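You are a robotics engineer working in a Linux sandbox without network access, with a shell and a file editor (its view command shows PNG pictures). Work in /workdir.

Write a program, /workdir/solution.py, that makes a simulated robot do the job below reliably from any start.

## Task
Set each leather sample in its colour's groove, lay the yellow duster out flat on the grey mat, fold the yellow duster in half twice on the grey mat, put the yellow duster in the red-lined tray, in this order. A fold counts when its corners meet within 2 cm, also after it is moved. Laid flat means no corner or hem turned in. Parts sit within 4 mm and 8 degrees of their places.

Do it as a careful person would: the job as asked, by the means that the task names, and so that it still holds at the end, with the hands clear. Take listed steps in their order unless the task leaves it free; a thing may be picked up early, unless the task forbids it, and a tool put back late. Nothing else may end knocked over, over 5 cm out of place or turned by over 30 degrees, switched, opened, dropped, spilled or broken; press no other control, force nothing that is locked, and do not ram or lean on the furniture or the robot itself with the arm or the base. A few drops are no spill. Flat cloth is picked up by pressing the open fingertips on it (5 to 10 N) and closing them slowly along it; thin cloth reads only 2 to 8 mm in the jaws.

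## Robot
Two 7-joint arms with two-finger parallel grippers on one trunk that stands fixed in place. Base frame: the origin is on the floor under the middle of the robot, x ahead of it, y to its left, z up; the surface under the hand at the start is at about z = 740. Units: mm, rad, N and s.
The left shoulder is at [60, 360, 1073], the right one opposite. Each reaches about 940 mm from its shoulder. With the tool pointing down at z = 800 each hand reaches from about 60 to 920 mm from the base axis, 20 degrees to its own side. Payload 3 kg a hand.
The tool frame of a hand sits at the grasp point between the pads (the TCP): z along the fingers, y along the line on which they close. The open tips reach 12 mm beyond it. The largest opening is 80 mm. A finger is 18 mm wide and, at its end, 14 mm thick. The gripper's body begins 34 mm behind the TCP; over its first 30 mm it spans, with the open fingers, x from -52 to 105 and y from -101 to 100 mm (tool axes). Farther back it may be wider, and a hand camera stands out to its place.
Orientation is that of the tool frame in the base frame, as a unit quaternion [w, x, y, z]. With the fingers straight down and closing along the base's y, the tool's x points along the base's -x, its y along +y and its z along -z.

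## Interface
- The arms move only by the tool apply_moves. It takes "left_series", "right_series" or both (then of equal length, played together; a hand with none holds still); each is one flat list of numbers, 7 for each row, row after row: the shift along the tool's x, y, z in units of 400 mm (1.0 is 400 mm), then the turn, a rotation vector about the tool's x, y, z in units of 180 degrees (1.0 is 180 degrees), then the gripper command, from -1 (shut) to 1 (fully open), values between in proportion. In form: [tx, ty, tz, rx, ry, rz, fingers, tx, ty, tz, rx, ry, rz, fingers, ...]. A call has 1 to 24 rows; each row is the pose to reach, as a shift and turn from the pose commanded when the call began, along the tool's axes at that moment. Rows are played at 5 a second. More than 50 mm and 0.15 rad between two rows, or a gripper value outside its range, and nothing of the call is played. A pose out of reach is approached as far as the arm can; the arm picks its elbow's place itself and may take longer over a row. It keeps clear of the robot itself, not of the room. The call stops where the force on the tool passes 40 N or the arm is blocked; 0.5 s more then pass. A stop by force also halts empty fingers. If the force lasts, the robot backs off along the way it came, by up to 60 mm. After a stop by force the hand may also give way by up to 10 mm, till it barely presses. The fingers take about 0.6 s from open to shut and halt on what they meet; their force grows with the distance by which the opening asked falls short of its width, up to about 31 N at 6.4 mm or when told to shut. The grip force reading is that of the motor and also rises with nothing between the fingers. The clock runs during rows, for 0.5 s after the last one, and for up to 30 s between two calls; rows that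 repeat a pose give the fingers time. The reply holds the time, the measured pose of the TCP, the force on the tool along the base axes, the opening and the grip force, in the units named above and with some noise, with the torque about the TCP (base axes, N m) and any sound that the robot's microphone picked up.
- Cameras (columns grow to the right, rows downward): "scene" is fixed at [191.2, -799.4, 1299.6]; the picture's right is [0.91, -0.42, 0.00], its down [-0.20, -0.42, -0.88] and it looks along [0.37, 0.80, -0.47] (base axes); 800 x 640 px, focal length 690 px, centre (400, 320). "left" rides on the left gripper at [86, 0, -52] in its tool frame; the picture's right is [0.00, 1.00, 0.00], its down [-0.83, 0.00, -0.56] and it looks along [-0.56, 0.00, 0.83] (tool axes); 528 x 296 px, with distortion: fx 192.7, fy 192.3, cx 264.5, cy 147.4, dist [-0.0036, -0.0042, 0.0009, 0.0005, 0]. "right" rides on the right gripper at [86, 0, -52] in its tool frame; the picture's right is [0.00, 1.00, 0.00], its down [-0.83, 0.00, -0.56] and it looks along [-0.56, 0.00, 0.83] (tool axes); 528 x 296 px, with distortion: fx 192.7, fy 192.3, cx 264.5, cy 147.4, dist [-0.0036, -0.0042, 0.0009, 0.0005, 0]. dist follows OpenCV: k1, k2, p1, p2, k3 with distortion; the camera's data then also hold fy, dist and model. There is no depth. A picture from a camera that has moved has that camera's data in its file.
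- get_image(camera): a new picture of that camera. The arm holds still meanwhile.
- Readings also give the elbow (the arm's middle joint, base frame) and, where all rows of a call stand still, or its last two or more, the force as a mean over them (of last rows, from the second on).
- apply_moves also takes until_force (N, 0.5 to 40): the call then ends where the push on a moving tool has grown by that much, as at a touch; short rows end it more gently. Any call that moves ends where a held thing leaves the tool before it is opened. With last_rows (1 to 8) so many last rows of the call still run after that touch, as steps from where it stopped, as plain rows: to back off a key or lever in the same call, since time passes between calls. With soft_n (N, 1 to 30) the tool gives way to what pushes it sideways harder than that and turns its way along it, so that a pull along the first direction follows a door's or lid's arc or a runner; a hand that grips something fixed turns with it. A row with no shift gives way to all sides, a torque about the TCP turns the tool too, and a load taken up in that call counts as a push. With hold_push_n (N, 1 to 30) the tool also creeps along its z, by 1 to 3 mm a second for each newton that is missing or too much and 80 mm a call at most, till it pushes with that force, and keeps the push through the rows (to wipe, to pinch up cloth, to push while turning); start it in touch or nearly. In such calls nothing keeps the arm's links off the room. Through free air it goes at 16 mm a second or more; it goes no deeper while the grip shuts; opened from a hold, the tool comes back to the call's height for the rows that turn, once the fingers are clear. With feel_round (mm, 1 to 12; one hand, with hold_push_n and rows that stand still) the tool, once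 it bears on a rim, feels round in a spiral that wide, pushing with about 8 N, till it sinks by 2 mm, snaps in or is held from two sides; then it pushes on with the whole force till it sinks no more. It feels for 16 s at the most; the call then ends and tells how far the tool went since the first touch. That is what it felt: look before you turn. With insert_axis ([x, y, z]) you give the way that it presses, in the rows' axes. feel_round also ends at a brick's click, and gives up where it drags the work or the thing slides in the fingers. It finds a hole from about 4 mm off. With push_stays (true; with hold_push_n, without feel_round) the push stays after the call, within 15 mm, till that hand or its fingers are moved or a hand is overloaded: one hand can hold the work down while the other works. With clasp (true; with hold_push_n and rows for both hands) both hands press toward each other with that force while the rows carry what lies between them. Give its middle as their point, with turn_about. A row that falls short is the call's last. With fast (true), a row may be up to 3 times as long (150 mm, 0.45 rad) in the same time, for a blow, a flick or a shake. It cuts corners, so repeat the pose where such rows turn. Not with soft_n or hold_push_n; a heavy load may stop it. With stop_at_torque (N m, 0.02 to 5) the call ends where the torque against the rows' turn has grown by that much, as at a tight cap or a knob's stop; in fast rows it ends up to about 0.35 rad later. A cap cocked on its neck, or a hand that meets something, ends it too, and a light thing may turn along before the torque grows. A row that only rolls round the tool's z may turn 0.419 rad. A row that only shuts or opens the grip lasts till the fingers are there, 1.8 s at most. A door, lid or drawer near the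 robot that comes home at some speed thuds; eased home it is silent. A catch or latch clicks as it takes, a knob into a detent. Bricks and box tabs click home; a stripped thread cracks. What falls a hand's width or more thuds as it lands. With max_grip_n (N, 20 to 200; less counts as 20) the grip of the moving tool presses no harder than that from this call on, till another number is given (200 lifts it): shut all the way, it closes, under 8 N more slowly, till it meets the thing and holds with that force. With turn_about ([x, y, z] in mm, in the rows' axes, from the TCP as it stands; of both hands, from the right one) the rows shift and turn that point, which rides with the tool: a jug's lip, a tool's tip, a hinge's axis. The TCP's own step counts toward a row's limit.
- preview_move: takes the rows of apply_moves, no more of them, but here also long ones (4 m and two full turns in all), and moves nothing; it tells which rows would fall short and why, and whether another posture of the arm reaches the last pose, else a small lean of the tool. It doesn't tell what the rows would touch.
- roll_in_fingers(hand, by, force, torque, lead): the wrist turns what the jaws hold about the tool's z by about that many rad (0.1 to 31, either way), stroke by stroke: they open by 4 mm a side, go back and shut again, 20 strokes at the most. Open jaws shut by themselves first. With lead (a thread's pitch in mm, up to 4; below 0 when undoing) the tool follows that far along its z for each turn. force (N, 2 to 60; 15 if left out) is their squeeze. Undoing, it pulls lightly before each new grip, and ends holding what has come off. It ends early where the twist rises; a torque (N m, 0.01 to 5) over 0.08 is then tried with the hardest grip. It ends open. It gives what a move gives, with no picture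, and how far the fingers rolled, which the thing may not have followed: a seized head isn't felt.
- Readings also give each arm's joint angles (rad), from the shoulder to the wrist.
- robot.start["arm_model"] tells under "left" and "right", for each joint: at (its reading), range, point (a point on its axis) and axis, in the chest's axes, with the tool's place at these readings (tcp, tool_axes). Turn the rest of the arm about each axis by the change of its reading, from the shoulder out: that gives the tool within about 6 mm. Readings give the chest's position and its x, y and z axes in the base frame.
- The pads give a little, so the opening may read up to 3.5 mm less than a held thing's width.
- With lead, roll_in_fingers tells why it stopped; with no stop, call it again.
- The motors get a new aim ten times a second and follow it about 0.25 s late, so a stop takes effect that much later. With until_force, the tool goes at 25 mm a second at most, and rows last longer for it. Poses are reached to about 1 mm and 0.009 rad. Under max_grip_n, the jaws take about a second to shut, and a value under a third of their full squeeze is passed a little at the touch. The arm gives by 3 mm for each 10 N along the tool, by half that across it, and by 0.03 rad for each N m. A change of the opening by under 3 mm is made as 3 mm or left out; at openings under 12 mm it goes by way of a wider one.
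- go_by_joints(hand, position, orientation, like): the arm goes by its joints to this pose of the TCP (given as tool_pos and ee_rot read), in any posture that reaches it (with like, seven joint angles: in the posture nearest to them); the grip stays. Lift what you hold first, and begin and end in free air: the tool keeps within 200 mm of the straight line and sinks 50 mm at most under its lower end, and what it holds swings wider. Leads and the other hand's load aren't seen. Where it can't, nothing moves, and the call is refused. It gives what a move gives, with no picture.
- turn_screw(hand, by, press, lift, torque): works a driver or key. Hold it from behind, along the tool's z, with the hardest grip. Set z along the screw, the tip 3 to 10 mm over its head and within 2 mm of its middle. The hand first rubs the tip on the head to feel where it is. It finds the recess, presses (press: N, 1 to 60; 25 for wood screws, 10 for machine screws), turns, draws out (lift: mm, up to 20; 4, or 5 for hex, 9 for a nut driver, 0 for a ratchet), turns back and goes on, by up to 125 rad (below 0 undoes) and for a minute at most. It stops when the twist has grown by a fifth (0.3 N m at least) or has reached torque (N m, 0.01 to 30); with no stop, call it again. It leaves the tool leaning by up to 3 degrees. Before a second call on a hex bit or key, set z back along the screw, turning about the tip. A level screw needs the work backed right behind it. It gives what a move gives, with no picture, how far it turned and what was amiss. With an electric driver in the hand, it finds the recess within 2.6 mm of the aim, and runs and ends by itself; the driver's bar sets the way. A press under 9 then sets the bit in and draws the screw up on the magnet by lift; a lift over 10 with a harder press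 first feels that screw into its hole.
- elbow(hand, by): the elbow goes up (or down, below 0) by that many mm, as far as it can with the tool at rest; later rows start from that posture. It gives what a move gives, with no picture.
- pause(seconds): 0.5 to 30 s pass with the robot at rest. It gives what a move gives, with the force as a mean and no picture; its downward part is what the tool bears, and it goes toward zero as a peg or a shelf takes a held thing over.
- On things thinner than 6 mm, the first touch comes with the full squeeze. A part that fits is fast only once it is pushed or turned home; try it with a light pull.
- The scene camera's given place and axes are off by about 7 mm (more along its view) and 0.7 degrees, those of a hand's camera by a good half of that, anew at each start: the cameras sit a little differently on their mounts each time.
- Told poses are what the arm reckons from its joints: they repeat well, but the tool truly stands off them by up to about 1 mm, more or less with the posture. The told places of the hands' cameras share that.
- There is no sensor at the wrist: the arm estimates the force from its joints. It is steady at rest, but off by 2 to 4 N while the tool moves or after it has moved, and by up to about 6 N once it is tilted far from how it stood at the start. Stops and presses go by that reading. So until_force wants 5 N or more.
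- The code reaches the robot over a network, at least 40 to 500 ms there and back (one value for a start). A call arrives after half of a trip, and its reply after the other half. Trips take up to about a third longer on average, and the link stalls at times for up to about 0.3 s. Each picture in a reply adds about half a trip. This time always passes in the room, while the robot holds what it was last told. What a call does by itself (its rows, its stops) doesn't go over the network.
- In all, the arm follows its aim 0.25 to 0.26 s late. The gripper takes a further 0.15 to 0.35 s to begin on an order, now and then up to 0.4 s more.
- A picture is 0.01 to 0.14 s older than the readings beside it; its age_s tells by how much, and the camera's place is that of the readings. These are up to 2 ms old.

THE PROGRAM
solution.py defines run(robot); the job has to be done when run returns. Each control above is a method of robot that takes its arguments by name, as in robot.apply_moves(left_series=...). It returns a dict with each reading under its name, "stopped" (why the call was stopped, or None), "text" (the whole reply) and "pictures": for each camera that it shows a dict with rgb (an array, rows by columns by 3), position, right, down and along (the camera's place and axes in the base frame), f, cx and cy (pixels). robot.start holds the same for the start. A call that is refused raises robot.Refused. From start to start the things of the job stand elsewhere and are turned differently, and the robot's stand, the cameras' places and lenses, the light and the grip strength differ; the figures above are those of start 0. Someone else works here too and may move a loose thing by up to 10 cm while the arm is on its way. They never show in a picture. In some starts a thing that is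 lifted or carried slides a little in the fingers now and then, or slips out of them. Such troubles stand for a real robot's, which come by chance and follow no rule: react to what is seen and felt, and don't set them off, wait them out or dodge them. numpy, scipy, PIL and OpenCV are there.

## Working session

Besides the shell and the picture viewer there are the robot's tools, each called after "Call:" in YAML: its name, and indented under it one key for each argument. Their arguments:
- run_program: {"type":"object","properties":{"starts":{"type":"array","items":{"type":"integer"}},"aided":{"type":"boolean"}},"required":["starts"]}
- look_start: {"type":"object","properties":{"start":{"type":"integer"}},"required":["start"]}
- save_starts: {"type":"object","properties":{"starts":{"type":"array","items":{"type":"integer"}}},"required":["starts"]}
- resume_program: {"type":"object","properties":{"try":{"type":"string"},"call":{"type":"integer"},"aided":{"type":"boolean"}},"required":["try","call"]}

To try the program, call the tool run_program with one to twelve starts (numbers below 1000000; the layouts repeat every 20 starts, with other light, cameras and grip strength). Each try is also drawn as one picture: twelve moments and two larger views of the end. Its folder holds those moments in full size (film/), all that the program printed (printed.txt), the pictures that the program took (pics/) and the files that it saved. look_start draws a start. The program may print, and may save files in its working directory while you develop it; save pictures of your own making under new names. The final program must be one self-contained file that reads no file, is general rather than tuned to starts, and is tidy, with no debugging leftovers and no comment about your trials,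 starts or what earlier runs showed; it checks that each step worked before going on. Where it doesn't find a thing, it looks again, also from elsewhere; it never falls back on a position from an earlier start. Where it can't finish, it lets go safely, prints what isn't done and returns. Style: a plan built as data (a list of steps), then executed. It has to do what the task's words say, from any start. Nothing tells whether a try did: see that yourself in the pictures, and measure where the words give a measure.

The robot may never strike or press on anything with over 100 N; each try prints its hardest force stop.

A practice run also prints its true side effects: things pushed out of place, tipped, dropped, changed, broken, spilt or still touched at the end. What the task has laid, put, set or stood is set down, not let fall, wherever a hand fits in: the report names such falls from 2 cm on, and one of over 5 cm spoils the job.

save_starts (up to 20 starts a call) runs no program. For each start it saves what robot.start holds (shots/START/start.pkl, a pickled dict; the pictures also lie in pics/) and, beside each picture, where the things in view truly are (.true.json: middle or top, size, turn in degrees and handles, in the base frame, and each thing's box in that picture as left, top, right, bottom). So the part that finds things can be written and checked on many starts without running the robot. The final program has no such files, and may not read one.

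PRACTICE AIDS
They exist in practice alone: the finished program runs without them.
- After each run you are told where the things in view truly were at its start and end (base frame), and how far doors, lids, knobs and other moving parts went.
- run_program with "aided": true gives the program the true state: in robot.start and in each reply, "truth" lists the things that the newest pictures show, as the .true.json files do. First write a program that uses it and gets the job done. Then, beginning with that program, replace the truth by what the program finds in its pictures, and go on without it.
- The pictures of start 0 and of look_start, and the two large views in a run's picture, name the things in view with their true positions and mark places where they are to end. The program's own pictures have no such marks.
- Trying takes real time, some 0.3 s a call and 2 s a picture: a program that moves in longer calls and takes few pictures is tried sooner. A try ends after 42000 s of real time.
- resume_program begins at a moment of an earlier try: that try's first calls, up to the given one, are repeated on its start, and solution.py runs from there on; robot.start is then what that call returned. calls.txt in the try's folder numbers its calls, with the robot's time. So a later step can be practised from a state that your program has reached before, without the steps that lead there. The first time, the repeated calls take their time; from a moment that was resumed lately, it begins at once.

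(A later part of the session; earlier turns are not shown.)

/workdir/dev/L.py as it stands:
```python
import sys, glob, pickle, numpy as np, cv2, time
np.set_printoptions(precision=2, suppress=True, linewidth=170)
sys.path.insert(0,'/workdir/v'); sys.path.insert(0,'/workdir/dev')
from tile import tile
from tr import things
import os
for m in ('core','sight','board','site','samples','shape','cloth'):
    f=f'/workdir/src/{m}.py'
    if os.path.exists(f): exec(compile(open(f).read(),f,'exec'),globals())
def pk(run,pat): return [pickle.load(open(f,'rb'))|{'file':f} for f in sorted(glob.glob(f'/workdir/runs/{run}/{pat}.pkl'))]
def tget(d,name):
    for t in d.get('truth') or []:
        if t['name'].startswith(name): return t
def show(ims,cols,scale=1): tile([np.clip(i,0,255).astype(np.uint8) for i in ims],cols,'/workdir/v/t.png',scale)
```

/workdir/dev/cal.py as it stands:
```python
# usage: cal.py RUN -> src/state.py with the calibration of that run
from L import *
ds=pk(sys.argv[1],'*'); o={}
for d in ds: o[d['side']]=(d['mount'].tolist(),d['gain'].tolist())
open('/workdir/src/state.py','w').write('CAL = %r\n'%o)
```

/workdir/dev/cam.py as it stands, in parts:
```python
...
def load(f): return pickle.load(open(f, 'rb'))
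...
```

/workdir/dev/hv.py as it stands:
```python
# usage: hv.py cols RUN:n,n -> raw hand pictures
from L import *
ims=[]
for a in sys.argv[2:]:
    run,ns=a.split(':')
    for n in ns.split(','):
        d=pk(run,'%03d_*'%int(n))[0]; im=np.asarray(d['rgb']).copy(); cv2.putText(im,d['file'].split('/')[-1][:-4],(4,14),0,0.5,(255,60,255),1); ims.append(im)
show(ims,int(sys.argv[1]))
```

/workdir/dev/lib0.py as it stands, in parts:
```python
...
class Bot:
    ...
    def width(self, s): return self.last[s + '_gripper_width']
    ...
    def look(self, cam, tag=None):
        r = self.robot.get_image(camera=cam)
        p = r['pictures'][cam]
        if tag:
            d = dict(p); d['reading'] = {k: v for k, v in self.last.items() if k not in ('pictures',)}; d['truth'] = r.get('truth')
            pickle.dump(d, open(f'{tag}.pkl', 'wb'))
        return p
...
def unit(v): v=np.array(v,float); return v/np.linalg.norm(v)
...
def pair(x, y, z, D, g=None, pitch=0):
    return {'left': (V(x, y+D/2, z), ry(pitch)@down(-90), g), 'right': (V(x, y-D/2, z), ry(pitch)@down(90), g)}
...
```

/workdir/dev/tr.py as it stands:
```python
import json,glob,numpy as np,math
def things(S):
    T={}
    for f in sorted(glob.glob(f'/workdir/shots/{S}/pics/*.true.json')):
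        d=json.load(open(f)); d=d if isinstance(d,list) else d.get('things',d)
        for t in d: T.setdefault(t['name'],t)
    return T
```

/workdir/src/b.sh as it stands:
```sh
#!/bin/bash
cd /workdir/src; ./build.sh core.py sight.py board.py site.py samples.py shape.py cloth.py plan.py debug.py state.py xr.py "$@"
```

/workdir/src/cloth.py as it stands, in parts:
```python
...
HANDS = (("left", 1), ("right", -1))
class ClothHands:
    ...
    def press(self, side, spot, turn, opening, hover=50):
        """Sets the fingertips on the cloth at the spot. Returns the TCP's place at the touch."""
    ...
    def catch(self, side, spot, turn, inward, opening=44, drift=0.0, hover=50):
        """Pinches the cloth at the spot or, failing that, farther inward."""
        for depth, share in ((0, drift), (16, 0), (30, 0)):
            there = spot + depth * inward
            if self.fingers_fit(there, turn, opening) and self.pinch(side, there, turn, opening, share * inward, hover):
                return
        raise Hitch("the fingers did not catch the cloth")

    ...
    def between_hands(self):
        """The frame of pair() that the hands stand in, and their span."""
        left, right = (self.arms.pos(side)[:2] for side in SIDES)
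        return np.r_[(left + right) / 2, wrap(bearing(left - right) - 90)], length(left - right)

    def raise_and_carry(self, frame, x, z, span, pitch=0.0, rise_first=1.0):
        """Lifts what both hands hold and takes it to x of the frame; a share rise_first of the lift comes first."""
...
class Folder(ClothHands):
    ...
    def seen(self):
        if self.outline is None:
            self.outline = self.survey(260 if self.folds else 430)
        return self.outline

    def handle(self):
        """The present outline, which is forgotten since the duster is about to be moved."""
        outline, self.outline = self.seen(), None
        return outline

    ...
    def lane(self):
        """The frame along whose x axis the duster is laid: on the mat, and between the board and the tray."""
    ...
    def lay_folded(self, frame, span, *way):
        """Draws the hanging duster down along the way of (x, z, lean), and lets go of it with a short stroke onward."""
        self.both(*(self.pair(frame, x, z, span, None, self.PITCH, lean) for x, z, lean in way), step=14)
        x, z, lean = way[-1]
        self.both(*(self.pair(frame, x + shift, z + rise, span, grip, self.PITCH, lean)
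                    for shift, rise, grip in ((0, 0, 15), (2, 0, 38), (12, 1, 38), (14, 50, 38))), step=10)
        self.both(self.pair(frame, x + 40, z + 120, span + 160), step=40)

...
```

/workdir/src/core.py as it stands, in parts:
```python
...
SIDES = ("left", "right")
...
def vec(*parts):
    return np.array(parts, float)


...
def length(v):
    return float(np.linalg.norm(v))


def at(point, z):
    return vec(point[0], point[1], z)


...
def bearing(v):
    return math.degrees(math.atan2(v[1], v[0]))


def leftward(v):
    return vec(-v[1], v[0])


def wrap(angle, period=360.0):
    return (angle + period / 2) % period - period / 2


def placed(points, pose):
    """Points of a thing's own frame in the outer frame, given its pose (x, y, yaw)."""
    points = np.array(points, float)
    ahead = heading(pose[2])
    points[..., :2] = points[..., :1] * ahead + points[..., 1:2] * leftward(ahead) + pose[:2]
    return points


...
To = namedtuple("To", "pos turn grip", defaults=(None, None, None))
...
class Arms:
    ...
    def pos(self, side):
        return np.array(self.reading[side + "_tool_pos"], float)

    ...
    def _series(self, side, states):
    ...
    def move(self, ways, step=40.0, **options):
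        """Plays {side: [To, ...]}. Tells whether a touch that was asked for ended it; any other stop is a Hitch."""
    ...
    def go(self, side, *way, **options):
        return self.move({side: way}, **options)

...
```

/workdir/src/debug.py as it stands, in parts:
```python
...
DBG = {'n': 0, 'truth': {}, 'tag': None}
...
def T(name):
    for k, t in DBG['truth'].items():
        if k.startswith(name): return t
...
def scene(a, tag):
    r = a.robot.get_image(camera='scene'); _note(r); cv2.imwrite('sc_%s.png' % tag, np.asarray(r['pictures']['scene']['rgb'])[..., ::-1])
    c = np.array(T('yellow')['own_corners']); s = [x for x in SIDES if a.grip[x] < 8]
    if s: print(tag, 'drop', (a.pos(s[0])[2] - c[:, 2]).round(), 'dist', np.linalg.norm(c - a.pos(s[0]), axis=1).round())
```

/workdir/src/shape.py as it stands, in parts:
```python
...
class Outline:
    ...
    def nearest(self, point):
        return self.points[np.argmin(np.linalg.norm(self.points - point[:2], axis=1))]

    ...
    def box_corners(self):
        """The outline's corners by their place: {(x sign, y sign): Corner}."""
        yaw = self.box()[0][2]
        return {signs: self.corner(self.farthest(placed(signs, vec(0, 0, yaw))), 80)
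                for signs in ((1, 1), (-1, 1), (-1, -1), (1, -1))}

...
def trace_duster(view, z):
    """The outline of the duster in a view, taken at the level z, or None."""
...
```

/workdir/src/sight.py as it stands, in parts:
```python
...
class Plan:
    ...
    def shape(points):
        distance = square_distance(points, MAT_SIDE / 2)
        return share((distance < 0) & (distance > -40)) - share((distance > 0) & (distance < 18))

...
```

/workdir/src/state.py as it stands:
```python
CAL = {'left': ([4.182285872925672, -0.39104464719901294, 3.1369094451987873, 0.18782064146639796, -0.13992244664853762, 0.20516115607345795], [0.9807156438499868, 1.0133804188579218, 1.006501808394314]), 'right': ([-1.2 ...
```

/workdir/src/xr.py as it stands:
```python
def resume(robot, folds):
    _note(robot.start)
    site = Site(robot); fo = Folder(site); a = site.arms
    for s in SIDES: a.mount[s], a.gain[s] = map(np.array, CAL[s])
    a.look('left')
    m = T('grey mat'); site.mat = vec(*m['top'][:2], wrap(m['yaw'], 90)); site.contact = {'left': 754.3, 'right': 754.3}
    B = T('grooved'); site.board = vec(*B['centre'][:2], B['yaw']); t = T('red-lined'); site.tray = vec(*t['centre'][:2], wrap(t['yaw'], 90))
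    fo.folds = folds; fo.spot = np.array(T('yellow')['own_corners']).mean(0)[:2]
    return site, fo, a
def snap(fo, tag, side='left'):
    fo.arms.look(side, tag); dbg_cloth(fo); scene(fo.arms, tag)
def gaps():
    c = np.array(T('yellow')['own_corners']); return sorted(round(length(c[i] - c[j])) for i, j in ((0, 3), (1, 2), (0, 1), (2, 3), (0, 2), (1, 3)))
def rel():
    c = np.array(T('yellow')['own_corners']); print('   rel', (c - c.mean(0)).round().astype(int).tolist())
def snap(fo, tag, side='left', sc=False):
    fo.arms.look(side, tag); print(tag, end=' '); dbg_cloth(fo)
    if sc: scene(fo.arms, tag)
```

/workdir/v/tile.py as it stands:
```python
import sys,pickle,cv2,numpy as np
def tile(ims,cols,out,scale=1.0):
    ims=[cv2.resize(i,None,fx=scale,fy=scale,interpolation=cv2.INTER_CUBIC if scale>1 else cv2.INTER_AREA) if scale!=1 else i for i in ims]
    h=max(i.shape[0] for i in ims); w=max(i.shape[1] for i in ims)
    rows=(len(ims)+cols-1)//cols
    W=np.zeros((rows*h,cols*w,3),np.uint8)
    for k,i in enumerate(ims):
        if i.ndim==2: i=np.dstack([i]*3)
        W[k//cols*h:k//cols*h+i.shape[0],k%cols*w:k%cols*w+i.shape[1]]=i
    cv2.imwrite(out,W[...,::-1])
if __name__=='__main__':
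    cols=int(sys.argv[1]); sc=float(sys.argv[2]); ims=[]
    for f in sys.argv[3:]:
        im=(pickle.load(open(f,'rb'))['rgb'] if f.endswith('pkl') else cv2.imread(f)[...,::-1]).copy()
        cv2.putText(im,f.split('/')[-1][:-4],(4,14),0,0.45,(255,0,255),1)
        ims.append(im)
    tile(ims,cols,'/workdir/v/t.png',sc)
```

```bash
cd /workdir/dev; python3 cal.py 063_start10; cd ../src; cat > x11.py <<'E'
def strip(fo):
    o = fo.handle(); c = o.box_corners()
    hem, crease = (o.nearest((c[w, 1].tip + c[w, -1].tip) / 2) for w in (-1, 1))
    return hem, crease, unit(crease - hem)
def run(robot):
  try:
    site, fo, a = resume(robot, 1); site.contact = {'left': 754.5, 'right': 754.4}
    hem, crease, across = strip(fo)
    r = robot.preview_move(left_series=a._series('left', [np.r_[300, -300, 800, 0, 0, 0, 40], np.r_[400, -440, 990, 0, 0, 0, 40], np.r_[990, 0, 800, 0, 0, 0, 40]])); print({k: v for k, v in r.items() if k not in ('truth', 'pictures')})
    turn = (bearing(across) + 180, 0, 0)
    a.move({'left': [To(at(hem - 90 * across, site.table + 110), (0, 0, 0), 80)], 'right': [To(at(crease - 250 * leftward(across), site.table + 160), turn, 44)]})
    fo.catch('right', crease - 10 * across, turn, -across, hover=40); p = a.pos('right')
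    snap(fo, 'a', sc=True)
    a.go('right', To(p + (0, 0, 25)), step=8); snap(fo, 'b', sc=True)
    a.go('right', To(p + (30, 0, 25)), step=8); snap(fo, 'c', sc=True)
    a.go('right', To(p + (30, 0, 55)), step=8); snap(fo, 'd', sc=True)
    a.go('right', To(p + (60, 0, 55)), step=8); snap(fo, 'e', sc=True)
    a.go('right', To(p + (60, 0, 90)), step=8); snap(fo, 'f', sc=True)
  except Exception as e: print(traceback.format_exc()[-400:])
  print(robot.pause(seconds=0.5)['time_s'], round(_time.time() - _T0))
E
./b.sh x11.py; cat ../dev/sc.py
```

```text
built
# usage: sc.py cols RUN:tag,tag ... -> crops of scene pictures round the duster
from L import *
ims=[]
for a in sys.argv[2:]:
    run,ts=a.split(':')
    for t in ts.split(','):
        im=cv2.imread(f'/workdir/runs/{run}/sc_{t}.png')[...,::-1]
        f=im.astype(int); m=(f[...,0]-f[...,2]>70)&(f[...,1]-f[...,2]>55)
        lab,n=ndimage.label(m); k=1+np.argmax(np.bincount(lab.ravel())[1:]); ys,xs=np.nonzero(lab==k)
        R=int(os.environ.get('R',170)); cy,cx=np.clip(int((ys.min()+ys.max())/2),R,640-R),np.clip(int((xs.min()+xs.max())/2),R,800-R)
        c=cv2.resize(im[cy-R:cy+R,cx-R:cx+R].copy(),(340,340)); cv2.putText(c,run.split('start')[1]+' '+t,(4,14),0,0.5,(255,0,255),1); ims.append(c)
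show(ims,int(sys.argv[1]))
```

Call:
resume_program:
  try: "063_start10"
  call: 111
  aided: true

```text
start 10: the program ran to its end; ended at 295 s after 30 calls; force stops 0; side effects: duster is still touched; picture: runs/064_start10/film.png
truly, at the start (base frame, mm): grooved sample board middle [372.0, -301.0, 746.0], turned -89.0 degrees; tan leather sample middle [614.0, -395.0, 745.0], turned 98.0 degrees; black leather sample middle [505.0, -329.0, 745.0], turned -97.0 degrees; red leather sample middle [650.0, -305.0, 745.0], turned -74.0 degrees; teal leather sample middle [503.0, -227.0, 745.0], turned -101.0 degrees; brown studded leather sample middle [508.0, -392.0, 745.0], turned -93.0 degrees; silver glitter leather sample middle [506.0, -276.0, 745.0], turned -86.0 degrees; pink glitter leather sample middle [661.0, -217.0, 745.0], turned 118.0 degrees; yellow duster middle [636.0, 323.0, 758.0], its own corners [[706.0, 389.0, 741.0], [740.0, 310.0, 741.0], [557.0, 344.0, 741.0], [574.0, 383.0, 741.0]], 24% lying open; grey mat top [467.0, 10.0, 742.0], turned 90.0 degrees; cloth tray top [368.0, 325.0, 744.0], turned -90.0 degrees; sample leaflet middle [827.0, -231.0, 873.0], turned -91.0 degrees; red-lined tray middle [368.0, 325.0, 752.0], turned -90.0 degrees; blue-lined tray middle [632.0, -555.0, 750.0], turned -90.0 degrees; folded teal t-shirt middle [422.0, -552.0, 771.0], turned -89.0 degrees
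truly, at the end (base frame, mm): grooved sample board middle [372.0, -301.0, 746.0], turned -89.0 degrees; tan leather sample middle [614.0, -395.0, 745.0], turned 98.0 degrees; black leather sample middle [505.0, -329.0, 745.0], turned -97.0 degrees; red leather sample middle [650.0, -305.0, 745.0], turned -74.0 degrees; teal leather sample middle [503.0, -227.0, 745.0], turned -101.0 degrees; brown studded leather sample middle [508.0, -392.0, 745.0], turned -93.0 degrees; silver glitter leather sample middle [506.0, -276.0, 745.0], turned -86.0 degrees; pink glitter leather sample middle [661.0, -217.0, 745.0], turned 118.0 degrees; yellow duster middle [547.0, 12.0, 773.0], its own corners [[482.0, 82.0, 745.0], [477.0, 98.0, 743.0], [477.0, -77.0, 743.0], [479.0, -75.0, 744.0]], 29% lying open; grey mat top [467.0, 10.0, 742.0], turned 90.0 degrees; cloth tray top [368.0, 325.0, 744.0], turned -90.0 degrees; sample leaflet middle [827.0, -231.0, 873.0], turned -91.0 degrees; red-lined tray middle [368.0, 325.0, 752.0], turned -90.0 degrees
[2 t268 open 0.51 cov 0.49 box 150 302@7,-3 dent 6 fl 2 4 1 1 z 1 1 1 1 gaps 2 2]
{'stopped': None, 'text': 'left hand would fall short: row 2, 3 (row 2: the arm would meet the other arm; short by 168.0 mm and 0.0 rad; no clear posture reaches the last pose from here)', 'left hand would fall short': 'row 2, 3 (row 2: the arm would meet the other arm; short by 168.0 mm and 0.0 rad; no clear posture reaches the last pose from here)'}
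z1.5 w2.1 a [3 t284 open 0.48 z 3 1 1 2 gaps 4 7]
a drop [19. 21. 21. 20.] dist [188. 194. 193. 189.]
b [4 t286 open 0.46 z 3 1 1 3 gaps 5 8]
b drop [44. 46. 46. 44.] dist [186. 194. 191. 187.]
c [5 t288 open 0.44 z 3 1 1 3 gaps 5 10]
c drop [43. 45. 45. 43.] dist [188. 196. 191. 187.]
d [6 t290 open 0.39 z 3 1 1 3 gaps 4 10]
d drop [74. 76. 76. 74.] dist [182. 190. 187. 183.]
e [7 t291 open 0.37 z 4 1 1 3 gaps 5 13 186 187 198 199]
e drop [73. 76. 76. 74.] dist [181. 191. 188. 183.]
f [8 t293 open 0.29 z 3 1 1 2 gaps 3 17 157 159 173 175]
f drop [109. 111. 111. 110.] dist [172. 184. 183. 180.]
294.7 489
```

```bash
cd /workdir/dev; python3 hv.py 3 064_start10:3,4,5,6,7,8; cp ../v/t.png ../v/t1.png; R=130 python3 sc.py 3 064_start10:a,b,c,d,e,f; python3 -c "
import cv2,numpy as np
a=cv2.imread('../v/t1.png');b=cv2.imread('../v/t.png');b=cv2.copyMakeBorder(b,0,0,0,a.shape[1]-b.shape[1],0);cv2.imwrite('../v/t.png',np.vstack([a,b]))"
```

```text
(no output)
```

View /workdir/v/t.png

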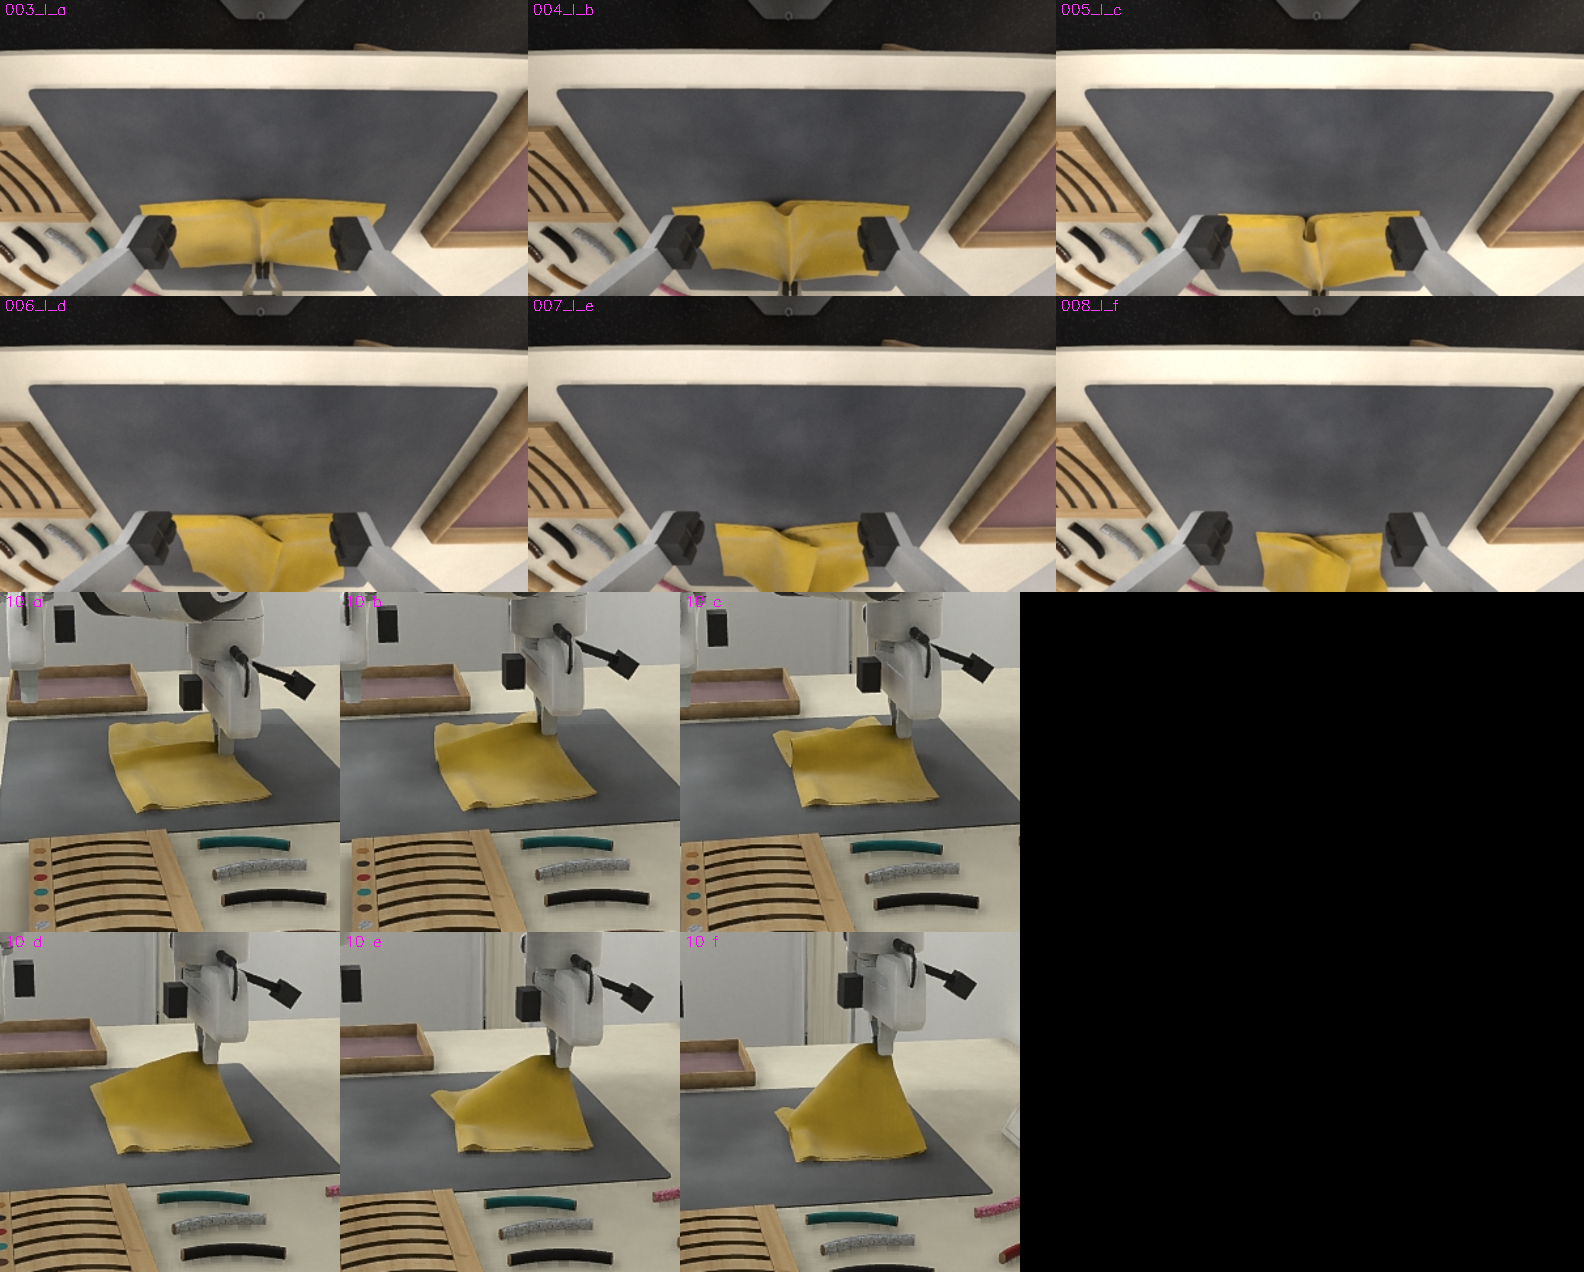

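```bash
cd /workdir/dev; python3 - <<'E'
from L import *
for d in pk('064_start10','00[2-6]*'):
    c=np.array(tget(d,'yellow')['own_corners']); print(d['file'][-12:],c[:,:2].tolist(),d['reading']['right_tool_pos'])
E
cd ../src; cat > x11.py <<'E'
def strip(fo):
    o = fo.handle(); c = o.box_corners()
    hem, crease = (o.nearest((c[w, 1].tip + c[w, -1].tip) / 2) for w in (-1, 1))
    return hem, crease, unit(crease - hem)
def run(robot):
  try:
    site, fo, a = resume(robot, 1); site.contact = {'left': 754.5, 'right': 754.4}
    hem, crease, across = strip(fo); lane = fo.lane(); W = length(crease - hem)
    (near, sign), (far, _) = HANDS if crease[1] < 25 else HANDS[::-1]
    ahead = sign * leftward(across); yaw = bearing(across)
    turn = (yaw + sign * 180, 0, 0)
    a.move({near: [To(at(hem - 50 * across, site.table + 170), (yaw, 0, 0), 80)], far: [To(at(crease - 250 * ahead, site.table + 160), turn, 44)]})
    fo.catch(far, crease - 10 * across - 3 * ahead, turn, 0 * across, hover=40); p = a.pos(far)
    a.go(far, To(p + (0, 0, 15), (turn[0], -13, 0)), To(p + at(28 * across, 15)), step=6); p = a.pos(far)
    v = a.look(near, 'ridge'); o = trace_duster(v, site.table + 4); c = o.box_corners(); scene(a, 'ridge')
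    print({k: x.tip.round().tolist() for k, x in c.items()}, o.whole, p, np.array(T('yellow')['own_corners']).tolist())
    tc = np.array(T('yellow')['own_corners'])[:, :2]; mid = tc.mean(0) - 3 * ahead
    g = p[:2] + (W - 20 + 5.5) * unit(mid - p[:2]); t = (yaw, -13, 0)
    a.go(near, To(at(g - 30 * across, site.table + 70), t, 60), To(at(g - 30 * across, site.contact[near] + 8)))
    snap(fo, 'before', near)
    a.go(near, To(at(g, site.contact[near] + 8)), step=10)
    a.go(near, *(To(at(g, site.contact[near] + 8 + 0.3 * i), grip=w) for i, w in enumerate((50, 40, 30, 20, 10, 0, 0, 0))))
    print('w', a.width(near), a.width(far)); snap(fo, 'shut', near, True)
    span = fo.between_hands()[1] - 2
    fo.raise_and_carry(lane, -130, 165, span, fo.PITCH); snap(fo, 'hang', near, True)
    fo.lay_folded(lane, span, (-130, 164, 0), (10, 41, 0), (75, 24, 0))
    fo.spot, fo.folds = placed(vec(10, 0), lane), 2
    fo.seen(); rel()
  except Exception as e: print(traceback.format_exc()[-400:])
  print(robot.pause(seconds=0.5)['time_s'], round(_time.time() - _T0))
E
./b.sh x11.py
```

```text
_l_strip.pkl [[402.0, 155.0], [404.0, 156.0], [401.0, -141.0], [401.0, -143.0]] [399.7, -444.9, 1000.1]
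/003_l_a.pkl [[410.0, 150.0], [408.0, 156.0], [413.0, -139.0], [416.0, -136.0]] [534.5, 10.0, 763.7]
/004_l_b.pkl [[413.0, 144.0], [411.0, 152.0], [417.0, -135.0], [420.0, -132.0]] [534.0, 9.2, 788.9]
/005_l_c.pkl [[423.0, 125.0], [420.0, 134.0], [429.0, -116.0], [433.0, -114.0]] [565.1, 10.5, 788.3]
/006_l_d.pkl [[436.0, 116.0], [433.0, 125.0], [440.0, -108.0], [443.0, -106.0]] [563.8, 9.9, 818.6]
built
```

Call:
resume_program:
  try: "063_start10"
  call: 111
  aided: true

```text
start 10: the program ran to its end; ended at 266 s after 2 calls; force stops 0; side effects: none; picture: runs/065_start10/film.png
truly, at the start (base frame, mm): grooved sample board middle [372.0, -301.0, 746.0], turned -89.0 degrees; tan leather sample middle [614.0, -395.0, 745.0], turned 98.0 degrees; black leather sample middle [505.0, -329.0, 745.0], turned -97.0 degrees; red leather sample middle [650.0, -305.0, 745.0], turned -74.0 degrees; teal leather sample middle [503.0, -227.0, 745.0], turned -101.0 degrees; brown studded leather sample middle [508.0, -392.0, 745.0], turned -93.0 degrees; silver glitter leather sample middle [506.0, -276.0, 745.0], turned -86.0 degrees; pink glitter leather sample middle [661.0, -217.0, 745.0], turned 118.0 degrees; yellow duster middle [636.0, 323.0, 758.0], its own corners [[706.0, 389.0, 741.0], [740.0, 310.0, 741.0], [557.0, 344.0, 741.0], [574.0, 383.0, 741.0]], 24% lying open; grey mat top [467.0, 10.0, 742.0], turned 90.0 degrees; cloth tray top [368.0, 325.0, 744.0], turned -90.0 degrees; sample leaflet middle [827.0, -231.0, 873.0], turned -91.0 degrees; red-lined tray middle [368.0, 325.0, 752.0], turned -90.0 degrees; blue-lined tray middle [632.0, -555.0, 750.0], turned -90.0 degrees; folded teal t-shirt middle [422.0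, -552.0, 771.0], turned -89.0 degrees
truly, at the end (base frame, mm): grooved sample board middle [372.0, -301.0, 746.0], turned -89.0 degrees; tan leather sample middle [614.0, -395.0, 745.0], turned 98.0 degrees; black leather sample middle [505.0, -329.0, 745.0], turned -97.0 degrees; red leather sample middle [650.0, -305.0, 745.0], turned -74.0 degrees; teal leather sample middle [503.0, -227.0, 745.0], turned -101.0 degrees; brown studded leather sample middle [508.0, -392.0, 745.0], turned -93.0 degrees; silver glitter leather sample middle [506.0, -276.0, 745.0], turned -86.0 degrees; pink glitter leather sample middle [661.0, -217.0, 745.0], turned 118.0 degrees; yellow duster middle [469.0, 7.0, 744.0], its own corners [[402.0, 155.0, 743.0], [404.0, 156.0, 743.0], [401.0, -141.0, 743.0], [401.0, -143.0, 743.0]], 51% lying open; grey mat top [467.0, 10.0, 742.0], turned 90.0 degrees; cloth tray top [368.0, 325.0, 744.0], turned -90.0 degrees; folded teal t-shirt middle [422.0, -552.0, 771.0], turned -89.0 degrees; folded teal t-shirt middle [425.0, -548.0, 750.0], turned -91.0 degrees; blue-lined tray middle [632.0, -555.0, 750.0], turned -90.0 degrees; sample leaflet middle [827.0, -231.0, 873.0], turned -91.0 degrees; pink tin middle [407.0, -755.0, 755.0], turned -90.0 degrees
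ght': 754.4}
                  ~~~~~~^^^^^^^^^^
  File "solution.py", line 1914, in resume
    B = T('grooved'); site.board = vec(*B['centre'][:2], B['yaw']); t = T('red-lined'); site.tray = vec(*t['centre'][:2], wrap(t['yaw'], 90))
                                                                                                         ~^^^^^^^^^^
TypeError: 'NoneType' object is not subscriptable

266.2 1
```

```bash
cd /workdir/src; sed -i "s/^    a.look('left')$/    a.look('left'); _note(robot.get_image(camera='scene'))/" xr.py; ./b.sh x11.py
```

```text
built
```

Call:
resume_program:
  try: "063_start10"
  call: 111
  aided: true

```text
start 10: the program ran to its end; ended at 266 s after 3 calls; force stops 0; side effects: none; picture: runs/066_start10/film.png
truly, at the start (base frame, mm): grooved sample board middle [372.0, -301.0, 746.0], turned -89.0 degrees; tan leather sample middle [614.0, -395.0, 745.0], turned 98.0 degrees; black leather sample middle [505.0, -329.0, 745.0], turned -97.0 degrees; red leather sample middle [650.0, -305.0, 745.0], turned -74.0 degrees; teal leather sample middle [503.0, -227.0, 745.0], turned -101.0 degrees; brown studded leather sample middle [508.0, -392.0, 745.0], turned -93.0 degrees; silver glitter leather sample middle [506.0, -276.0, 745.0], turned -86.0 degrees; pink glitter leather sample middle [661.0, -217.0, 745.0], turned 118.0 degrees; yellow duster middle [636.0, 323.0, 758.0], its own corners [[706.0, 389.0, 741.0], [740.0, 310.0, 741.0], [557.0, 344.0, 741.0], [574.0, 383.0, 741.0]], 24% lying open; grey mat top [467.0, 10.0, 742.0], turned 90.0 degrees; cloth tray top [368.0, 325.0, 744.0], turned -90.0 degrees; sample leaflet middle [827.0, -231.0, 873.0], turned -91.0 degrees; red-lined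 tray middle [368.0, 325.0, 752.0], turned -90.0 degrees; blue-lined tray middle [632.0, -555.0, 750.0], turned -90.0 degrees; folded teal t-shirt middle [422.0, -552.0, 771.0], turned -89.0 degrees
truly, at the end (base frame, mm): grooved sample board middle [372.0, -301.0, 746.0], turned -89.0 degrees; tan leather sample middle [614.0, -395.0, 745.0], turned 98.0 degrees; black leather sample middle [505.0, -329.0, 745.0], turned -97.0 degrees; red leather sample middle [650.0, -305.0, 745.0], turned -74.0 degrees; teal leather sample middle [503.0, -227.0, 745.0], turned -101.0 degrees; brown studded leather sample middle [508.0, -392.0, 745.0], turned -93.0 degrees; silver glitter leather sample middle [506.0, -276.0, 745.0], turned -86.0 degrees; pink glitter leather sample middle [661.0, -217.0, 745.0], turned 118.0 degrees; yellow duster middle [469.0, 7.0, 744.0], its own corners [[402.0, 155.0, 743.0], [404.0, 156.0, 743.0], [401.0, -141.0, 743.0], [401.0, -143.0, 743.0]], 51% lying open; grey mat top [467.0, 10.0, 742.0], turned 90.0 degrees; cloth tray top [368.0, 325.0, 744.0], turned -90.0 degrees; folded teal t-shirt middle [422.0, -552.0, 771.0], turned -89.0 degrees; folded teal t-shirt middle [425.0, -548.0, 750.0], turned -91.0 degrees; blue-lined tray middle [632.0, -555.0, 750.0], turned -90.0 degrees; sample leaflet middle [827.0, -231.0, 873.0], turned -91.0 degrees; pink tin middle [407.0, -755.0, 755.0], turned -90.0 degrees
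ght': 754.4}
                  ~~~~~~^^^^^^^^^^
  File "solution.py", line 1914, in resume
    B = T('grooved'); site.board = vec(*B['centre'][:2], B['yaw']); t = T('red-lined'); site.tray = vec(*t['centre'][:2], wrap(t['yaw'], 90))
                                                                                                         ~^^^^^^^^^^
TypeError: 'NoneType' object is not subscriptable

266.3 2
```

```bash
cd /workdir/dev; cat > cal.py <<'E'
# usage: cal.py RUN... -> src/state.py with the calibration and truth of these runs, keyed by the poses at their pictures
from L import *
import re
out=[]
for run in sys.argv[1:]:
    ds=pk(run,'*'); o={}; tr={}
    for d in ds:
        o[d['side']]=(d['mount'].tolist(),d['gain'].tolist())
        for t in d.get('truth') or []:
            if t['name'][:4] in ('grey','groo','red-','samp'): tr[t['name']]=t
    txt=open(f'/workdir/runs/{run}/printed.txt').read()
    o['contact']={s:float(re.search(s+r' \[[^\]]*\] (7\d\d\.\d)',txt).group(1)) for s in SIDES}
    o['truth']=tr; o['times']=[(d['reading']['time_s'],*d['reading']['left_tool_pos']) for d in ds]; out.append(o)
open('/workdir/src/state.py','w').write('CALS = %r\n'%out)
E
python3 cal.py 063_start10 063_start6 063_start17 063_start8 063_start12 063_start4; cd ../src; python3 - <<'E'
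s=open('xr.py').read()
a=s.index("    for s in SIDES: a.mount"); b=s.index("    B = T(")
s=s[:a]+'''    key = np.r_[robot.start['time_s'], a.pos('left')]
    CAL = min(CALS, key=lambda c: np.abs(np.array(c['times']) - key).sum(1).min())
    for s in SIDES: a.mount[s], a.gain[s] = map(np.array, CAL[s])
    DBG['truth'].update(CAL['truth']); a.look('left')
    m = T('grey mat'); site.mat = vec(*m['top'][:2], wrap(m['yaw'], 90)); site.contact = dict(CAL['contact']); site.calibrated = True
'''+s[b:]
open('xr.py','w').write(s)
E
./b.sh x11.py; python3 - <<'E'
import pickle,glob
for f in glob.glob('/workdir/runs/066_start10/*.pkl'): print([t['name'] for t in pickle.load(open(f,'rb'))['truth'] or []])
E
```

```text
built
['grooved sample board', 'tan leather sample', 'black leather sample', 'red leather sample', 'teal leather sample', 'brown studded leather sample', 'silver glitter leather sample', 'pink glitter leather sample', 'yellow duster', 'grey mat', 'cloth tray', 'folded teal t-shirt', 'folded teal t-shirt', 'blue-lined tray', 'sample leaflet', 'pink tin']
```

Call:
resume_program:
  try: "063_start10"
  call: 111
  aided: true

```text
start 10: the program ran to its end; ended at 324 s after 30 calls; force stops 0; side effects: none; picture: runs/067_start10/film.png
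truly, at the start (base frame, mm): grooved sample board middle [372.0, -301.0, 746.0], turned -89.0 degrees; tan leather sample middle [614.0, -395.0, 745.0], turned 98.0 degrees; black leather sample middle [505.0, -329.0, 745.0], turned -97.0 degrees; red leather sample middle [650.0, -305.0, 745.0], turned -74.0 degrees; teal leather sample middle [503.0, -227.0, 745.0], turned -101.0 degrees; brown studded leather sample middle [508.0, -392.0, 745.0], turned -93.0 degrees; silver glitter leather sample middle [506.0, -276.0, 745.0], turned -86.0 degrees; pink glitter leather sample middle [661.0, -217.0, 745.0], turned 118.0 degrees; yellow duster middle [636.0, 323.0, 758.0], its own corners [[706.0, 389.0, 741.0], [740.0, 310.0, 741.0], [557.0, 344.0, 741.0], [574.0, 383.0, 741.0]], 24% lying open; grey mat top [467.0, 10.0, 742.0], turned 90.0 degrees; cloth tray top [368.0, 325.0, 744.0], turned -90.0 degrees; sample leaflet middle [827.0, -231.0, 873.0], turned -91.0 degrees; red-lined tray middle [368.0, 325.0, 752.0], turned -90.0 degrees; blue-lined tray middle [632.0, -555.0, 750.0], turned -90.0 degrees; folded teal t-shirt middle [422.0, -552.0, 771.0], turned -89.0 degrees
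truly, at the end (base frame, mm): grooved sample board middle [372.0, -301.0, 746.0], turned -89.0 degrees; tan leather sample middle [614.0, -395.0, 745.0], turned 98.0 degrees; black leather sample middle [505.0, -329.0, 745.0], turned -97.0 degrees; red leather sample middle [650.0, -305.0, 745.0], turned -74.0 degrees; teal leather sample middle [503.0, -227.0, 745.0], turned -101.0 degrees; brown studded leather sample middle [508.0, -392.0, 745.0], turned -93.0 degrees; silver glitter leather sample middle [506.0, -276.0, 745.0], turned -86.0 degrees; pink glitter leather sample middle [661.0, -217.0, 745.0], turned 118.0 degrees; yellow duster middle [465.0, -23.0, 755.0], its own corners [[426.0, 81.0, 743.0], [414.0, 8.0, 743.0], [433.0, -111.0, 743.0], [421.0, 78.0, 747.0]], 30% lying open; grey mat top [467.0, 10.0, 742.0], turned 90.0 degrees; cloth tray top [368.0, 325.0, 744.0], turned -90.0 degrees; folded teal t-shirt middle [422.0, -552.0, 771.0], turned -89.0 degrees; folded teal t-shirt middle [425.0, -548.0, 750.0], turned -91.0 degrees; blue-lined tray middle [632.0, -555.0, 750.0], turned -90.0 degrees; sample leaflet middle [827.0, -231.0, 873.0], turned -91.0 degrees; pink tin middle [407.0, -755.0, 755.0], turned -90.0 degrees
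[2 t269 open 0.51 cov 0.49 box 150 303@7,-2 dent 6 fl 2 4 1 1 z 1 1 1 1 gaps 2 2]
z1.7 w2.1 ridge drop [33. 35. 35. 33.] dist [188. 197. 194. 187.]
{(1, 1): [506.0, 140.0], (-1, 1): [419.0, 140.0], (-1, -1): [429.0, -128.0], (1, -1): [514.0, -125.0]} False [561.2   7.  778.4] [[421.0, 128.0, 745.0], [419.0, 139.0, 743.0], [427.0, -129.0, 743.0], [431.0, -123.0, 745.0]]
before [4 t292 open 0.45 z 3 1 1 3 gaps 7 11]
w 2.4 2.1
shut [5 t301 open 0.45 z 1 1 1 2 gaps 12 19]
shut drop [22. 22. 22. 21.] dist [118. 136. 132. 121.]
hang [6 t306 open 0.14 z 31 1 1 30 gaps 7 110 112 117 191 198]
hang drop [132. 162. 162. 132.] dist [132. 191. 245. 133.]
[7 t322 open 0.30 cov 0.29 box 181 196@6,-30 dent 43 fl 2 3 3 21 z 1 1 1 5 gaps 7 70 74 121 189 192]
   rel [[2, 67, -1], [-10, -6, -1], [10, -125, -1], [-2, 64, 3]]
323.9 99
```

```bash
cd /workdir/dev; cat > hs.sh <<'E'
#!/bin/bash
# usage: hs.sh RUN n,n,n tag,tag,tag
cd /workdir/dev; python3 hv.py 3 $1:$2; cp ../v/t.png ../v/t1.png; R=${R:-130} python3 sc.py 4 $1:$3; python3 -c "
import cv2,numpy as np
a=cv2.imread('../v/t1.png');b=cv2.imread('../v/t.png');w=max(a.shape[1],b.shape[1]);cv2.imwrite('../v/t.png',np.vstack([cv2.copyMakeBorder(i,0,0,0,w-i.shape[1],0) for i in (a,b)]))"
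E
chmod +x hs.sh; ./hs.sh 067_start10 3,4,5 ridge,shut,hang
```

```text
(no output)
```

View /workdir/v/t.png

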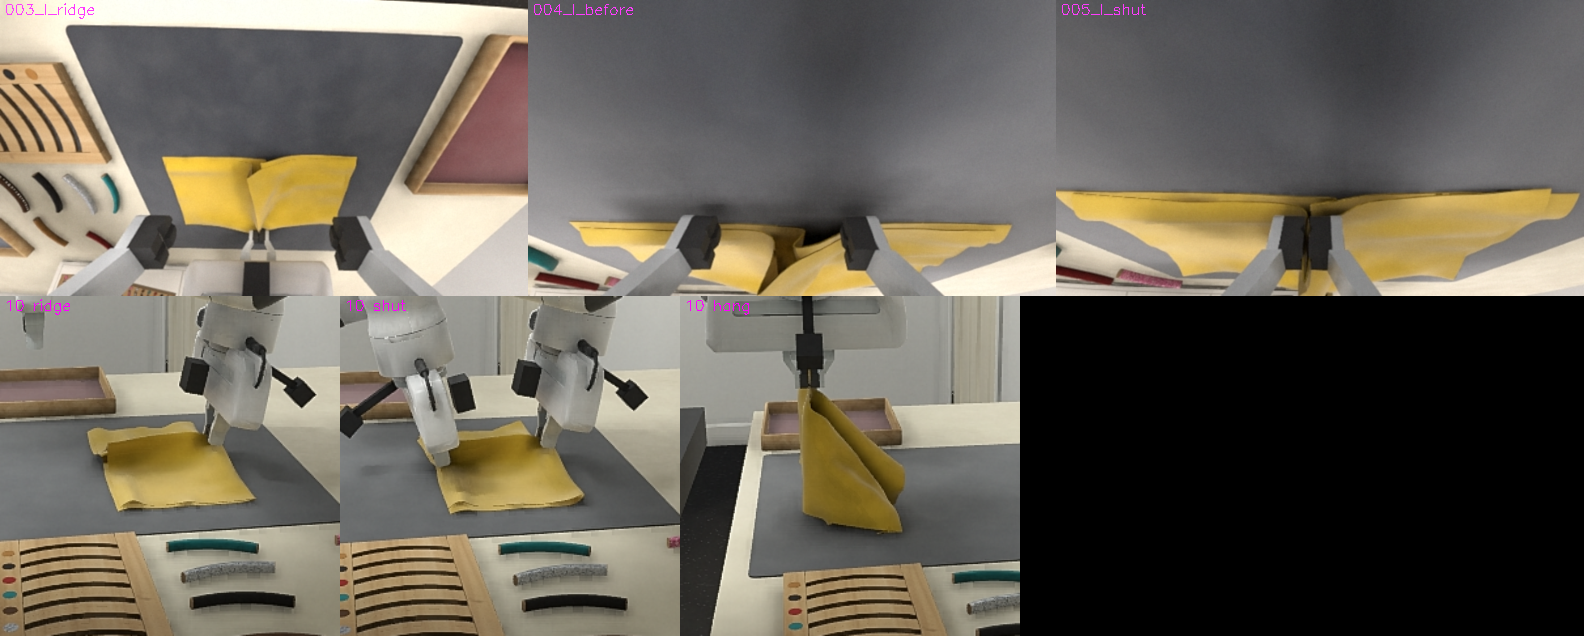

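```bash
cd /workdir/src; cat > x11.py <<'E'
def strip(fo):
    o = fo.handle(); c = o.box_corners()
    hem, crease = (o.nearest((c[w, 1].tip + c[w, -1].tip) / 2) for w in (-1, 1))
    return hem, crease, unit(crease - hem)
def cs(): print('   ', np.array(T('yellow')['own_corners']).astype(int).tolist())
def run(robot):
  try:
    site, fo, a = resume(robot, 1)
    hem, crease, across = strip(fo); lane = fo.lane(); W = length(crease - hem)
    (near, sign), (far, _) = HANDS if crease[1] < 25 else HANDS[::-1]
    ahead = sign * leftward(across); yaw = bearing(across)
    hem, crease = hem - 2.5 * ahead, crease - 2.5 * ahead
    turn = (yaw + sign * 180, -13, 0); t = (yaw, -13, 0)
    a.move({near: [To(at(hem - 60 * across, site.table + 110), t, 40)], far: [To(at(crease - 250 * ahead, site.table + 160), turn, 44)]})
    g = fo.press(near, hem + 8 * across, t, 40); print('z', g[2] - site.contact[near])
    a.go(near, To(g + (0, 0, 4))); g = a.pos(near)
    fo.catch(far, crease - 8 * across, turn, 0 * across, hover=40); p = a.pos(far)
    snap(fo, 'pinched', near); cs()
    a.move({far: [To(p + (0, 0, 25)), To(p + at(30 * across, 25))], near: [To(g + at(5 * across, 0)), To(g + at(35 * across, 0))]}, step=6); p = a.pos(far); g = a.pos(near)
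    snap(fo, 'before', near, True); cs()
    a.go(near, To(g - (0, 0, 1), grip=25), To(g, grip=12), To(g + (0, 0, 1), grip=0), To(g + (0, 0, 2)))
    print('w', a.width(near), a.width(far)); snap(fo, 'shut', near, True); cs()
    span = fo.between_hands()[1] - 2
    fo.raise_and_carry(lane, -130, 165, span, fo.PITCH); snap(fo, 'hang', near, True); print(span, a.width(near), a.width(far))
    fo.lay_folded(lane, span, (-130, 164, 0), (10, 41, 0), (75, 24, 0))
    fo.spot, fo.folds = placed(vec(10, 0), lane), 2
    fo.seen(); rel()
  except Exception as e: print(traceback.format_exc()[-400:])
  print(robot.pause(seconds=0.5)['time_s'], round(_time.time() - _T0))
E
./b.sh x11.py
```

```text
built
```

Call:
resume_program:
  try: "063_start10"
  call: 111
  aided: true

```text
start 10: the program ran to its end; ended at 299 s after 27 calls; force stops 0; side effects: duster is still touched; picture: runs/068_start10/film.png
truly, at the start (base frame, mm): grooved sample board middle [372.0, -301.0, 746.0], turned -89.0 degrees; tan leather sample middle [614.0, -395.0, 745.0], turned 98.0 degrees; black leather sample middle [505.0, -329.0, 745.0], turned -97.0 degrees; red leather sample middle [650.0, -305.0, 745.0], turned -74.0 degrees; teal leather sample middle [503.0, -227.0, 745.0], turned -101.0 degrees; brown studded leather sample middle [508.0, -392.0, 745.0], turned -93.0 degrees; silver glitter leather sample middle [506.0, -276.0, 745.0], turned -86.0 degrees; pink glitter leather sample middle [661.0, -217.0, 745.0], turned 118.0 degrees; yellow duster middle [636.0, 323.0, 758.0], its own corners [[706.0, 389.0, 741.0], [740.0, 310.0, 741.0], [557.0, 344.0, 741.0], [574.0, 383.0, 741.0]], 24% lying open; grey mat top [467.0, 10.0, 742.0], turned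 90.0 degrees; cloth tray top [368.0, 325.0, 744.0], turned -90.0 degrees; sample leaflet middle [827.0, -231.0, 873.0], turned -91.0 degrees; red-lined tray middle [368.0, 325.0, 752.0], turned -90.0 degrees; blue-lined tray middle [632.0, -555.0, 750.0], turned -90.0 degrees; folded teal t-shirt middle [422.0, -552.0, 771.0], turned -89.0 degrees
truly, at the end (base frame, mm): grooved sample board middle [372.0, -301.0, 746.0], turned -89.0 degrees; tan leather sample middle [614.0, -395.0, 745.0], turned 98.0 degrees; black leather sample middle [505.0, -329.0, 745.0], turned -97.0 degrees; red leather sample middle [650.0, -305.0, 745.0], turned -74.0 degrees; teal leather sample middle [503.0, -227.0, 745.0], turned -101.0 degrees; brown studded leather sample middle [508.0, -392.0, 745.0], turned -93.0 degrees; silver glitter leather sample middle [506.0, -276.0, 745.0], turned -86.0 degrees; pink glitter leather sample middle [661.0, -217.0, 745.0], turned 118.0 degrees; yellow duster middle [491.0, 6.0, 813.0], its own corners [[431.0, 3.0, 746.0], [433.0, 1.0, 743.0], [424.0, 0.0, 745.0], [428.0, -10.0, 748.0]], 10% lying open; grey mat top [467.0, 10.0, 742.0], turned 90.0 degrees; cloth tray top [368.0, 325.0, 744.0], turned -90.0 degrees; red-lined tray middle [368.0, 325.0, 752.0], turned -90.0 degrees; sample leaflet middle [827.0, -231.0, 873.0], turned -91.0 degrees
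[2 t268 open 0.51 cov 0.49 box 150 303@7,-3 dent 6 fl 2 4 2 2 z 1 1 1 1 gaps 2 2]
z 3.199999999999932
z2.7 w3.0 pinched [3 t289 open 0.49 z 1 1 1 2 gaps 2 5]
    [[414, 150, 743], [416, 155, 743], [411, -139, 743], [413, -140, 744]]
before [4 t292 open 0.43 z 1 1 1 2 gaps 2 5]
before drop [46. 46. 46. 46.] dist [191. 193. 195. 194.]
    [[428, 127, 743], [429, 132, 743], [423, -113, 743], [425, -114, 744]]
w 3.3 3.0
shut [5 t293 open 0.41 z 1 1 1 2 gaps 3 4]
shut drop [21. 21. 21. 20.] dist [115. 119. 120. 120.]
    [[425, 117, 743], [426, 121, 743], [423, -112, 743], [426, -113, 744]]
SHORT left raise_and_carry [337.  72. 905.] [441.   6. 877.] 
SHORT right raise_and_carry [337. -56. 905.] [569.   8. 885.] 
hang [6 t296 open 0.10 z 3 1 2 5 gaps 2 8 8 11 14 14]
hang drop [132. 134. 133. 130.] dist [132. 134. 133. 130.]
127.03259278182398 3.3 3.0
STOP 297.7 ['both:1430', 'lay_folded:1716', 'run:1952', '<module>:75'] a move was refused: row 1 steps farther than a row can; nothing moved
ide] for pair in pairs] for side in SIDES}, step)
    ~~~~~~~~~~~~~~^^^^^^^^^^^^^^^^^^^^^^^^^^^^^^^^^^^^^^^^^^^^^^^^^^^^^^^^^^^^^^^^
  File "solution.py", line 1846, in move
    r = _move(self, ways, *a, **k)
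  File "solution.py", line 250, in move
    raise Hitch(f"a move was refused: {refusal}") from refusal
<run_path>.Hitch: a move was refused: row 1 steps farther than a row can; nothing moved

298.9 63
```

```bash
cd /workdir/src; python3 - <<'E'
s=open('x11.py').read()
s=s.replace('''    fo.raise_and_carry(lane, -130, 165, span, fo.PITCH);''','''    for sd in SIDES: print(a.reading[sd + '_joint angles'], a.reading[sd + '_elbow'])
    start, _ = fo.between_hands(); goal = np.r_[placed(vec(-130, 0), lane), lane[2]]; best = None
    for pitch in (-13, -16, -19, -22, -25, -28):
        ps = [fo.pair(start, 0, 70, span, pitch=pitch)] + [fo.pair(b, 0, 165, span, pitch=pitch) for b in np.linspace(start, goal, 7)]
        r = robot.preview_move(**{sd + '_series': a._series(sd, [np.r_[q[sd].pos, q[sd].turn, 0] for q in ps]) for sd in SIDES}); print(pitch, r['text'][:330])
        if best is None and 'short' not in r['text']: best = pitch
    fo.raise_and_carry(lane, -130, 165, span, (best or -20) - 2);''')
open('x11.py','w').write(s)
E
./b.sh x11.py
```

```text
built
```

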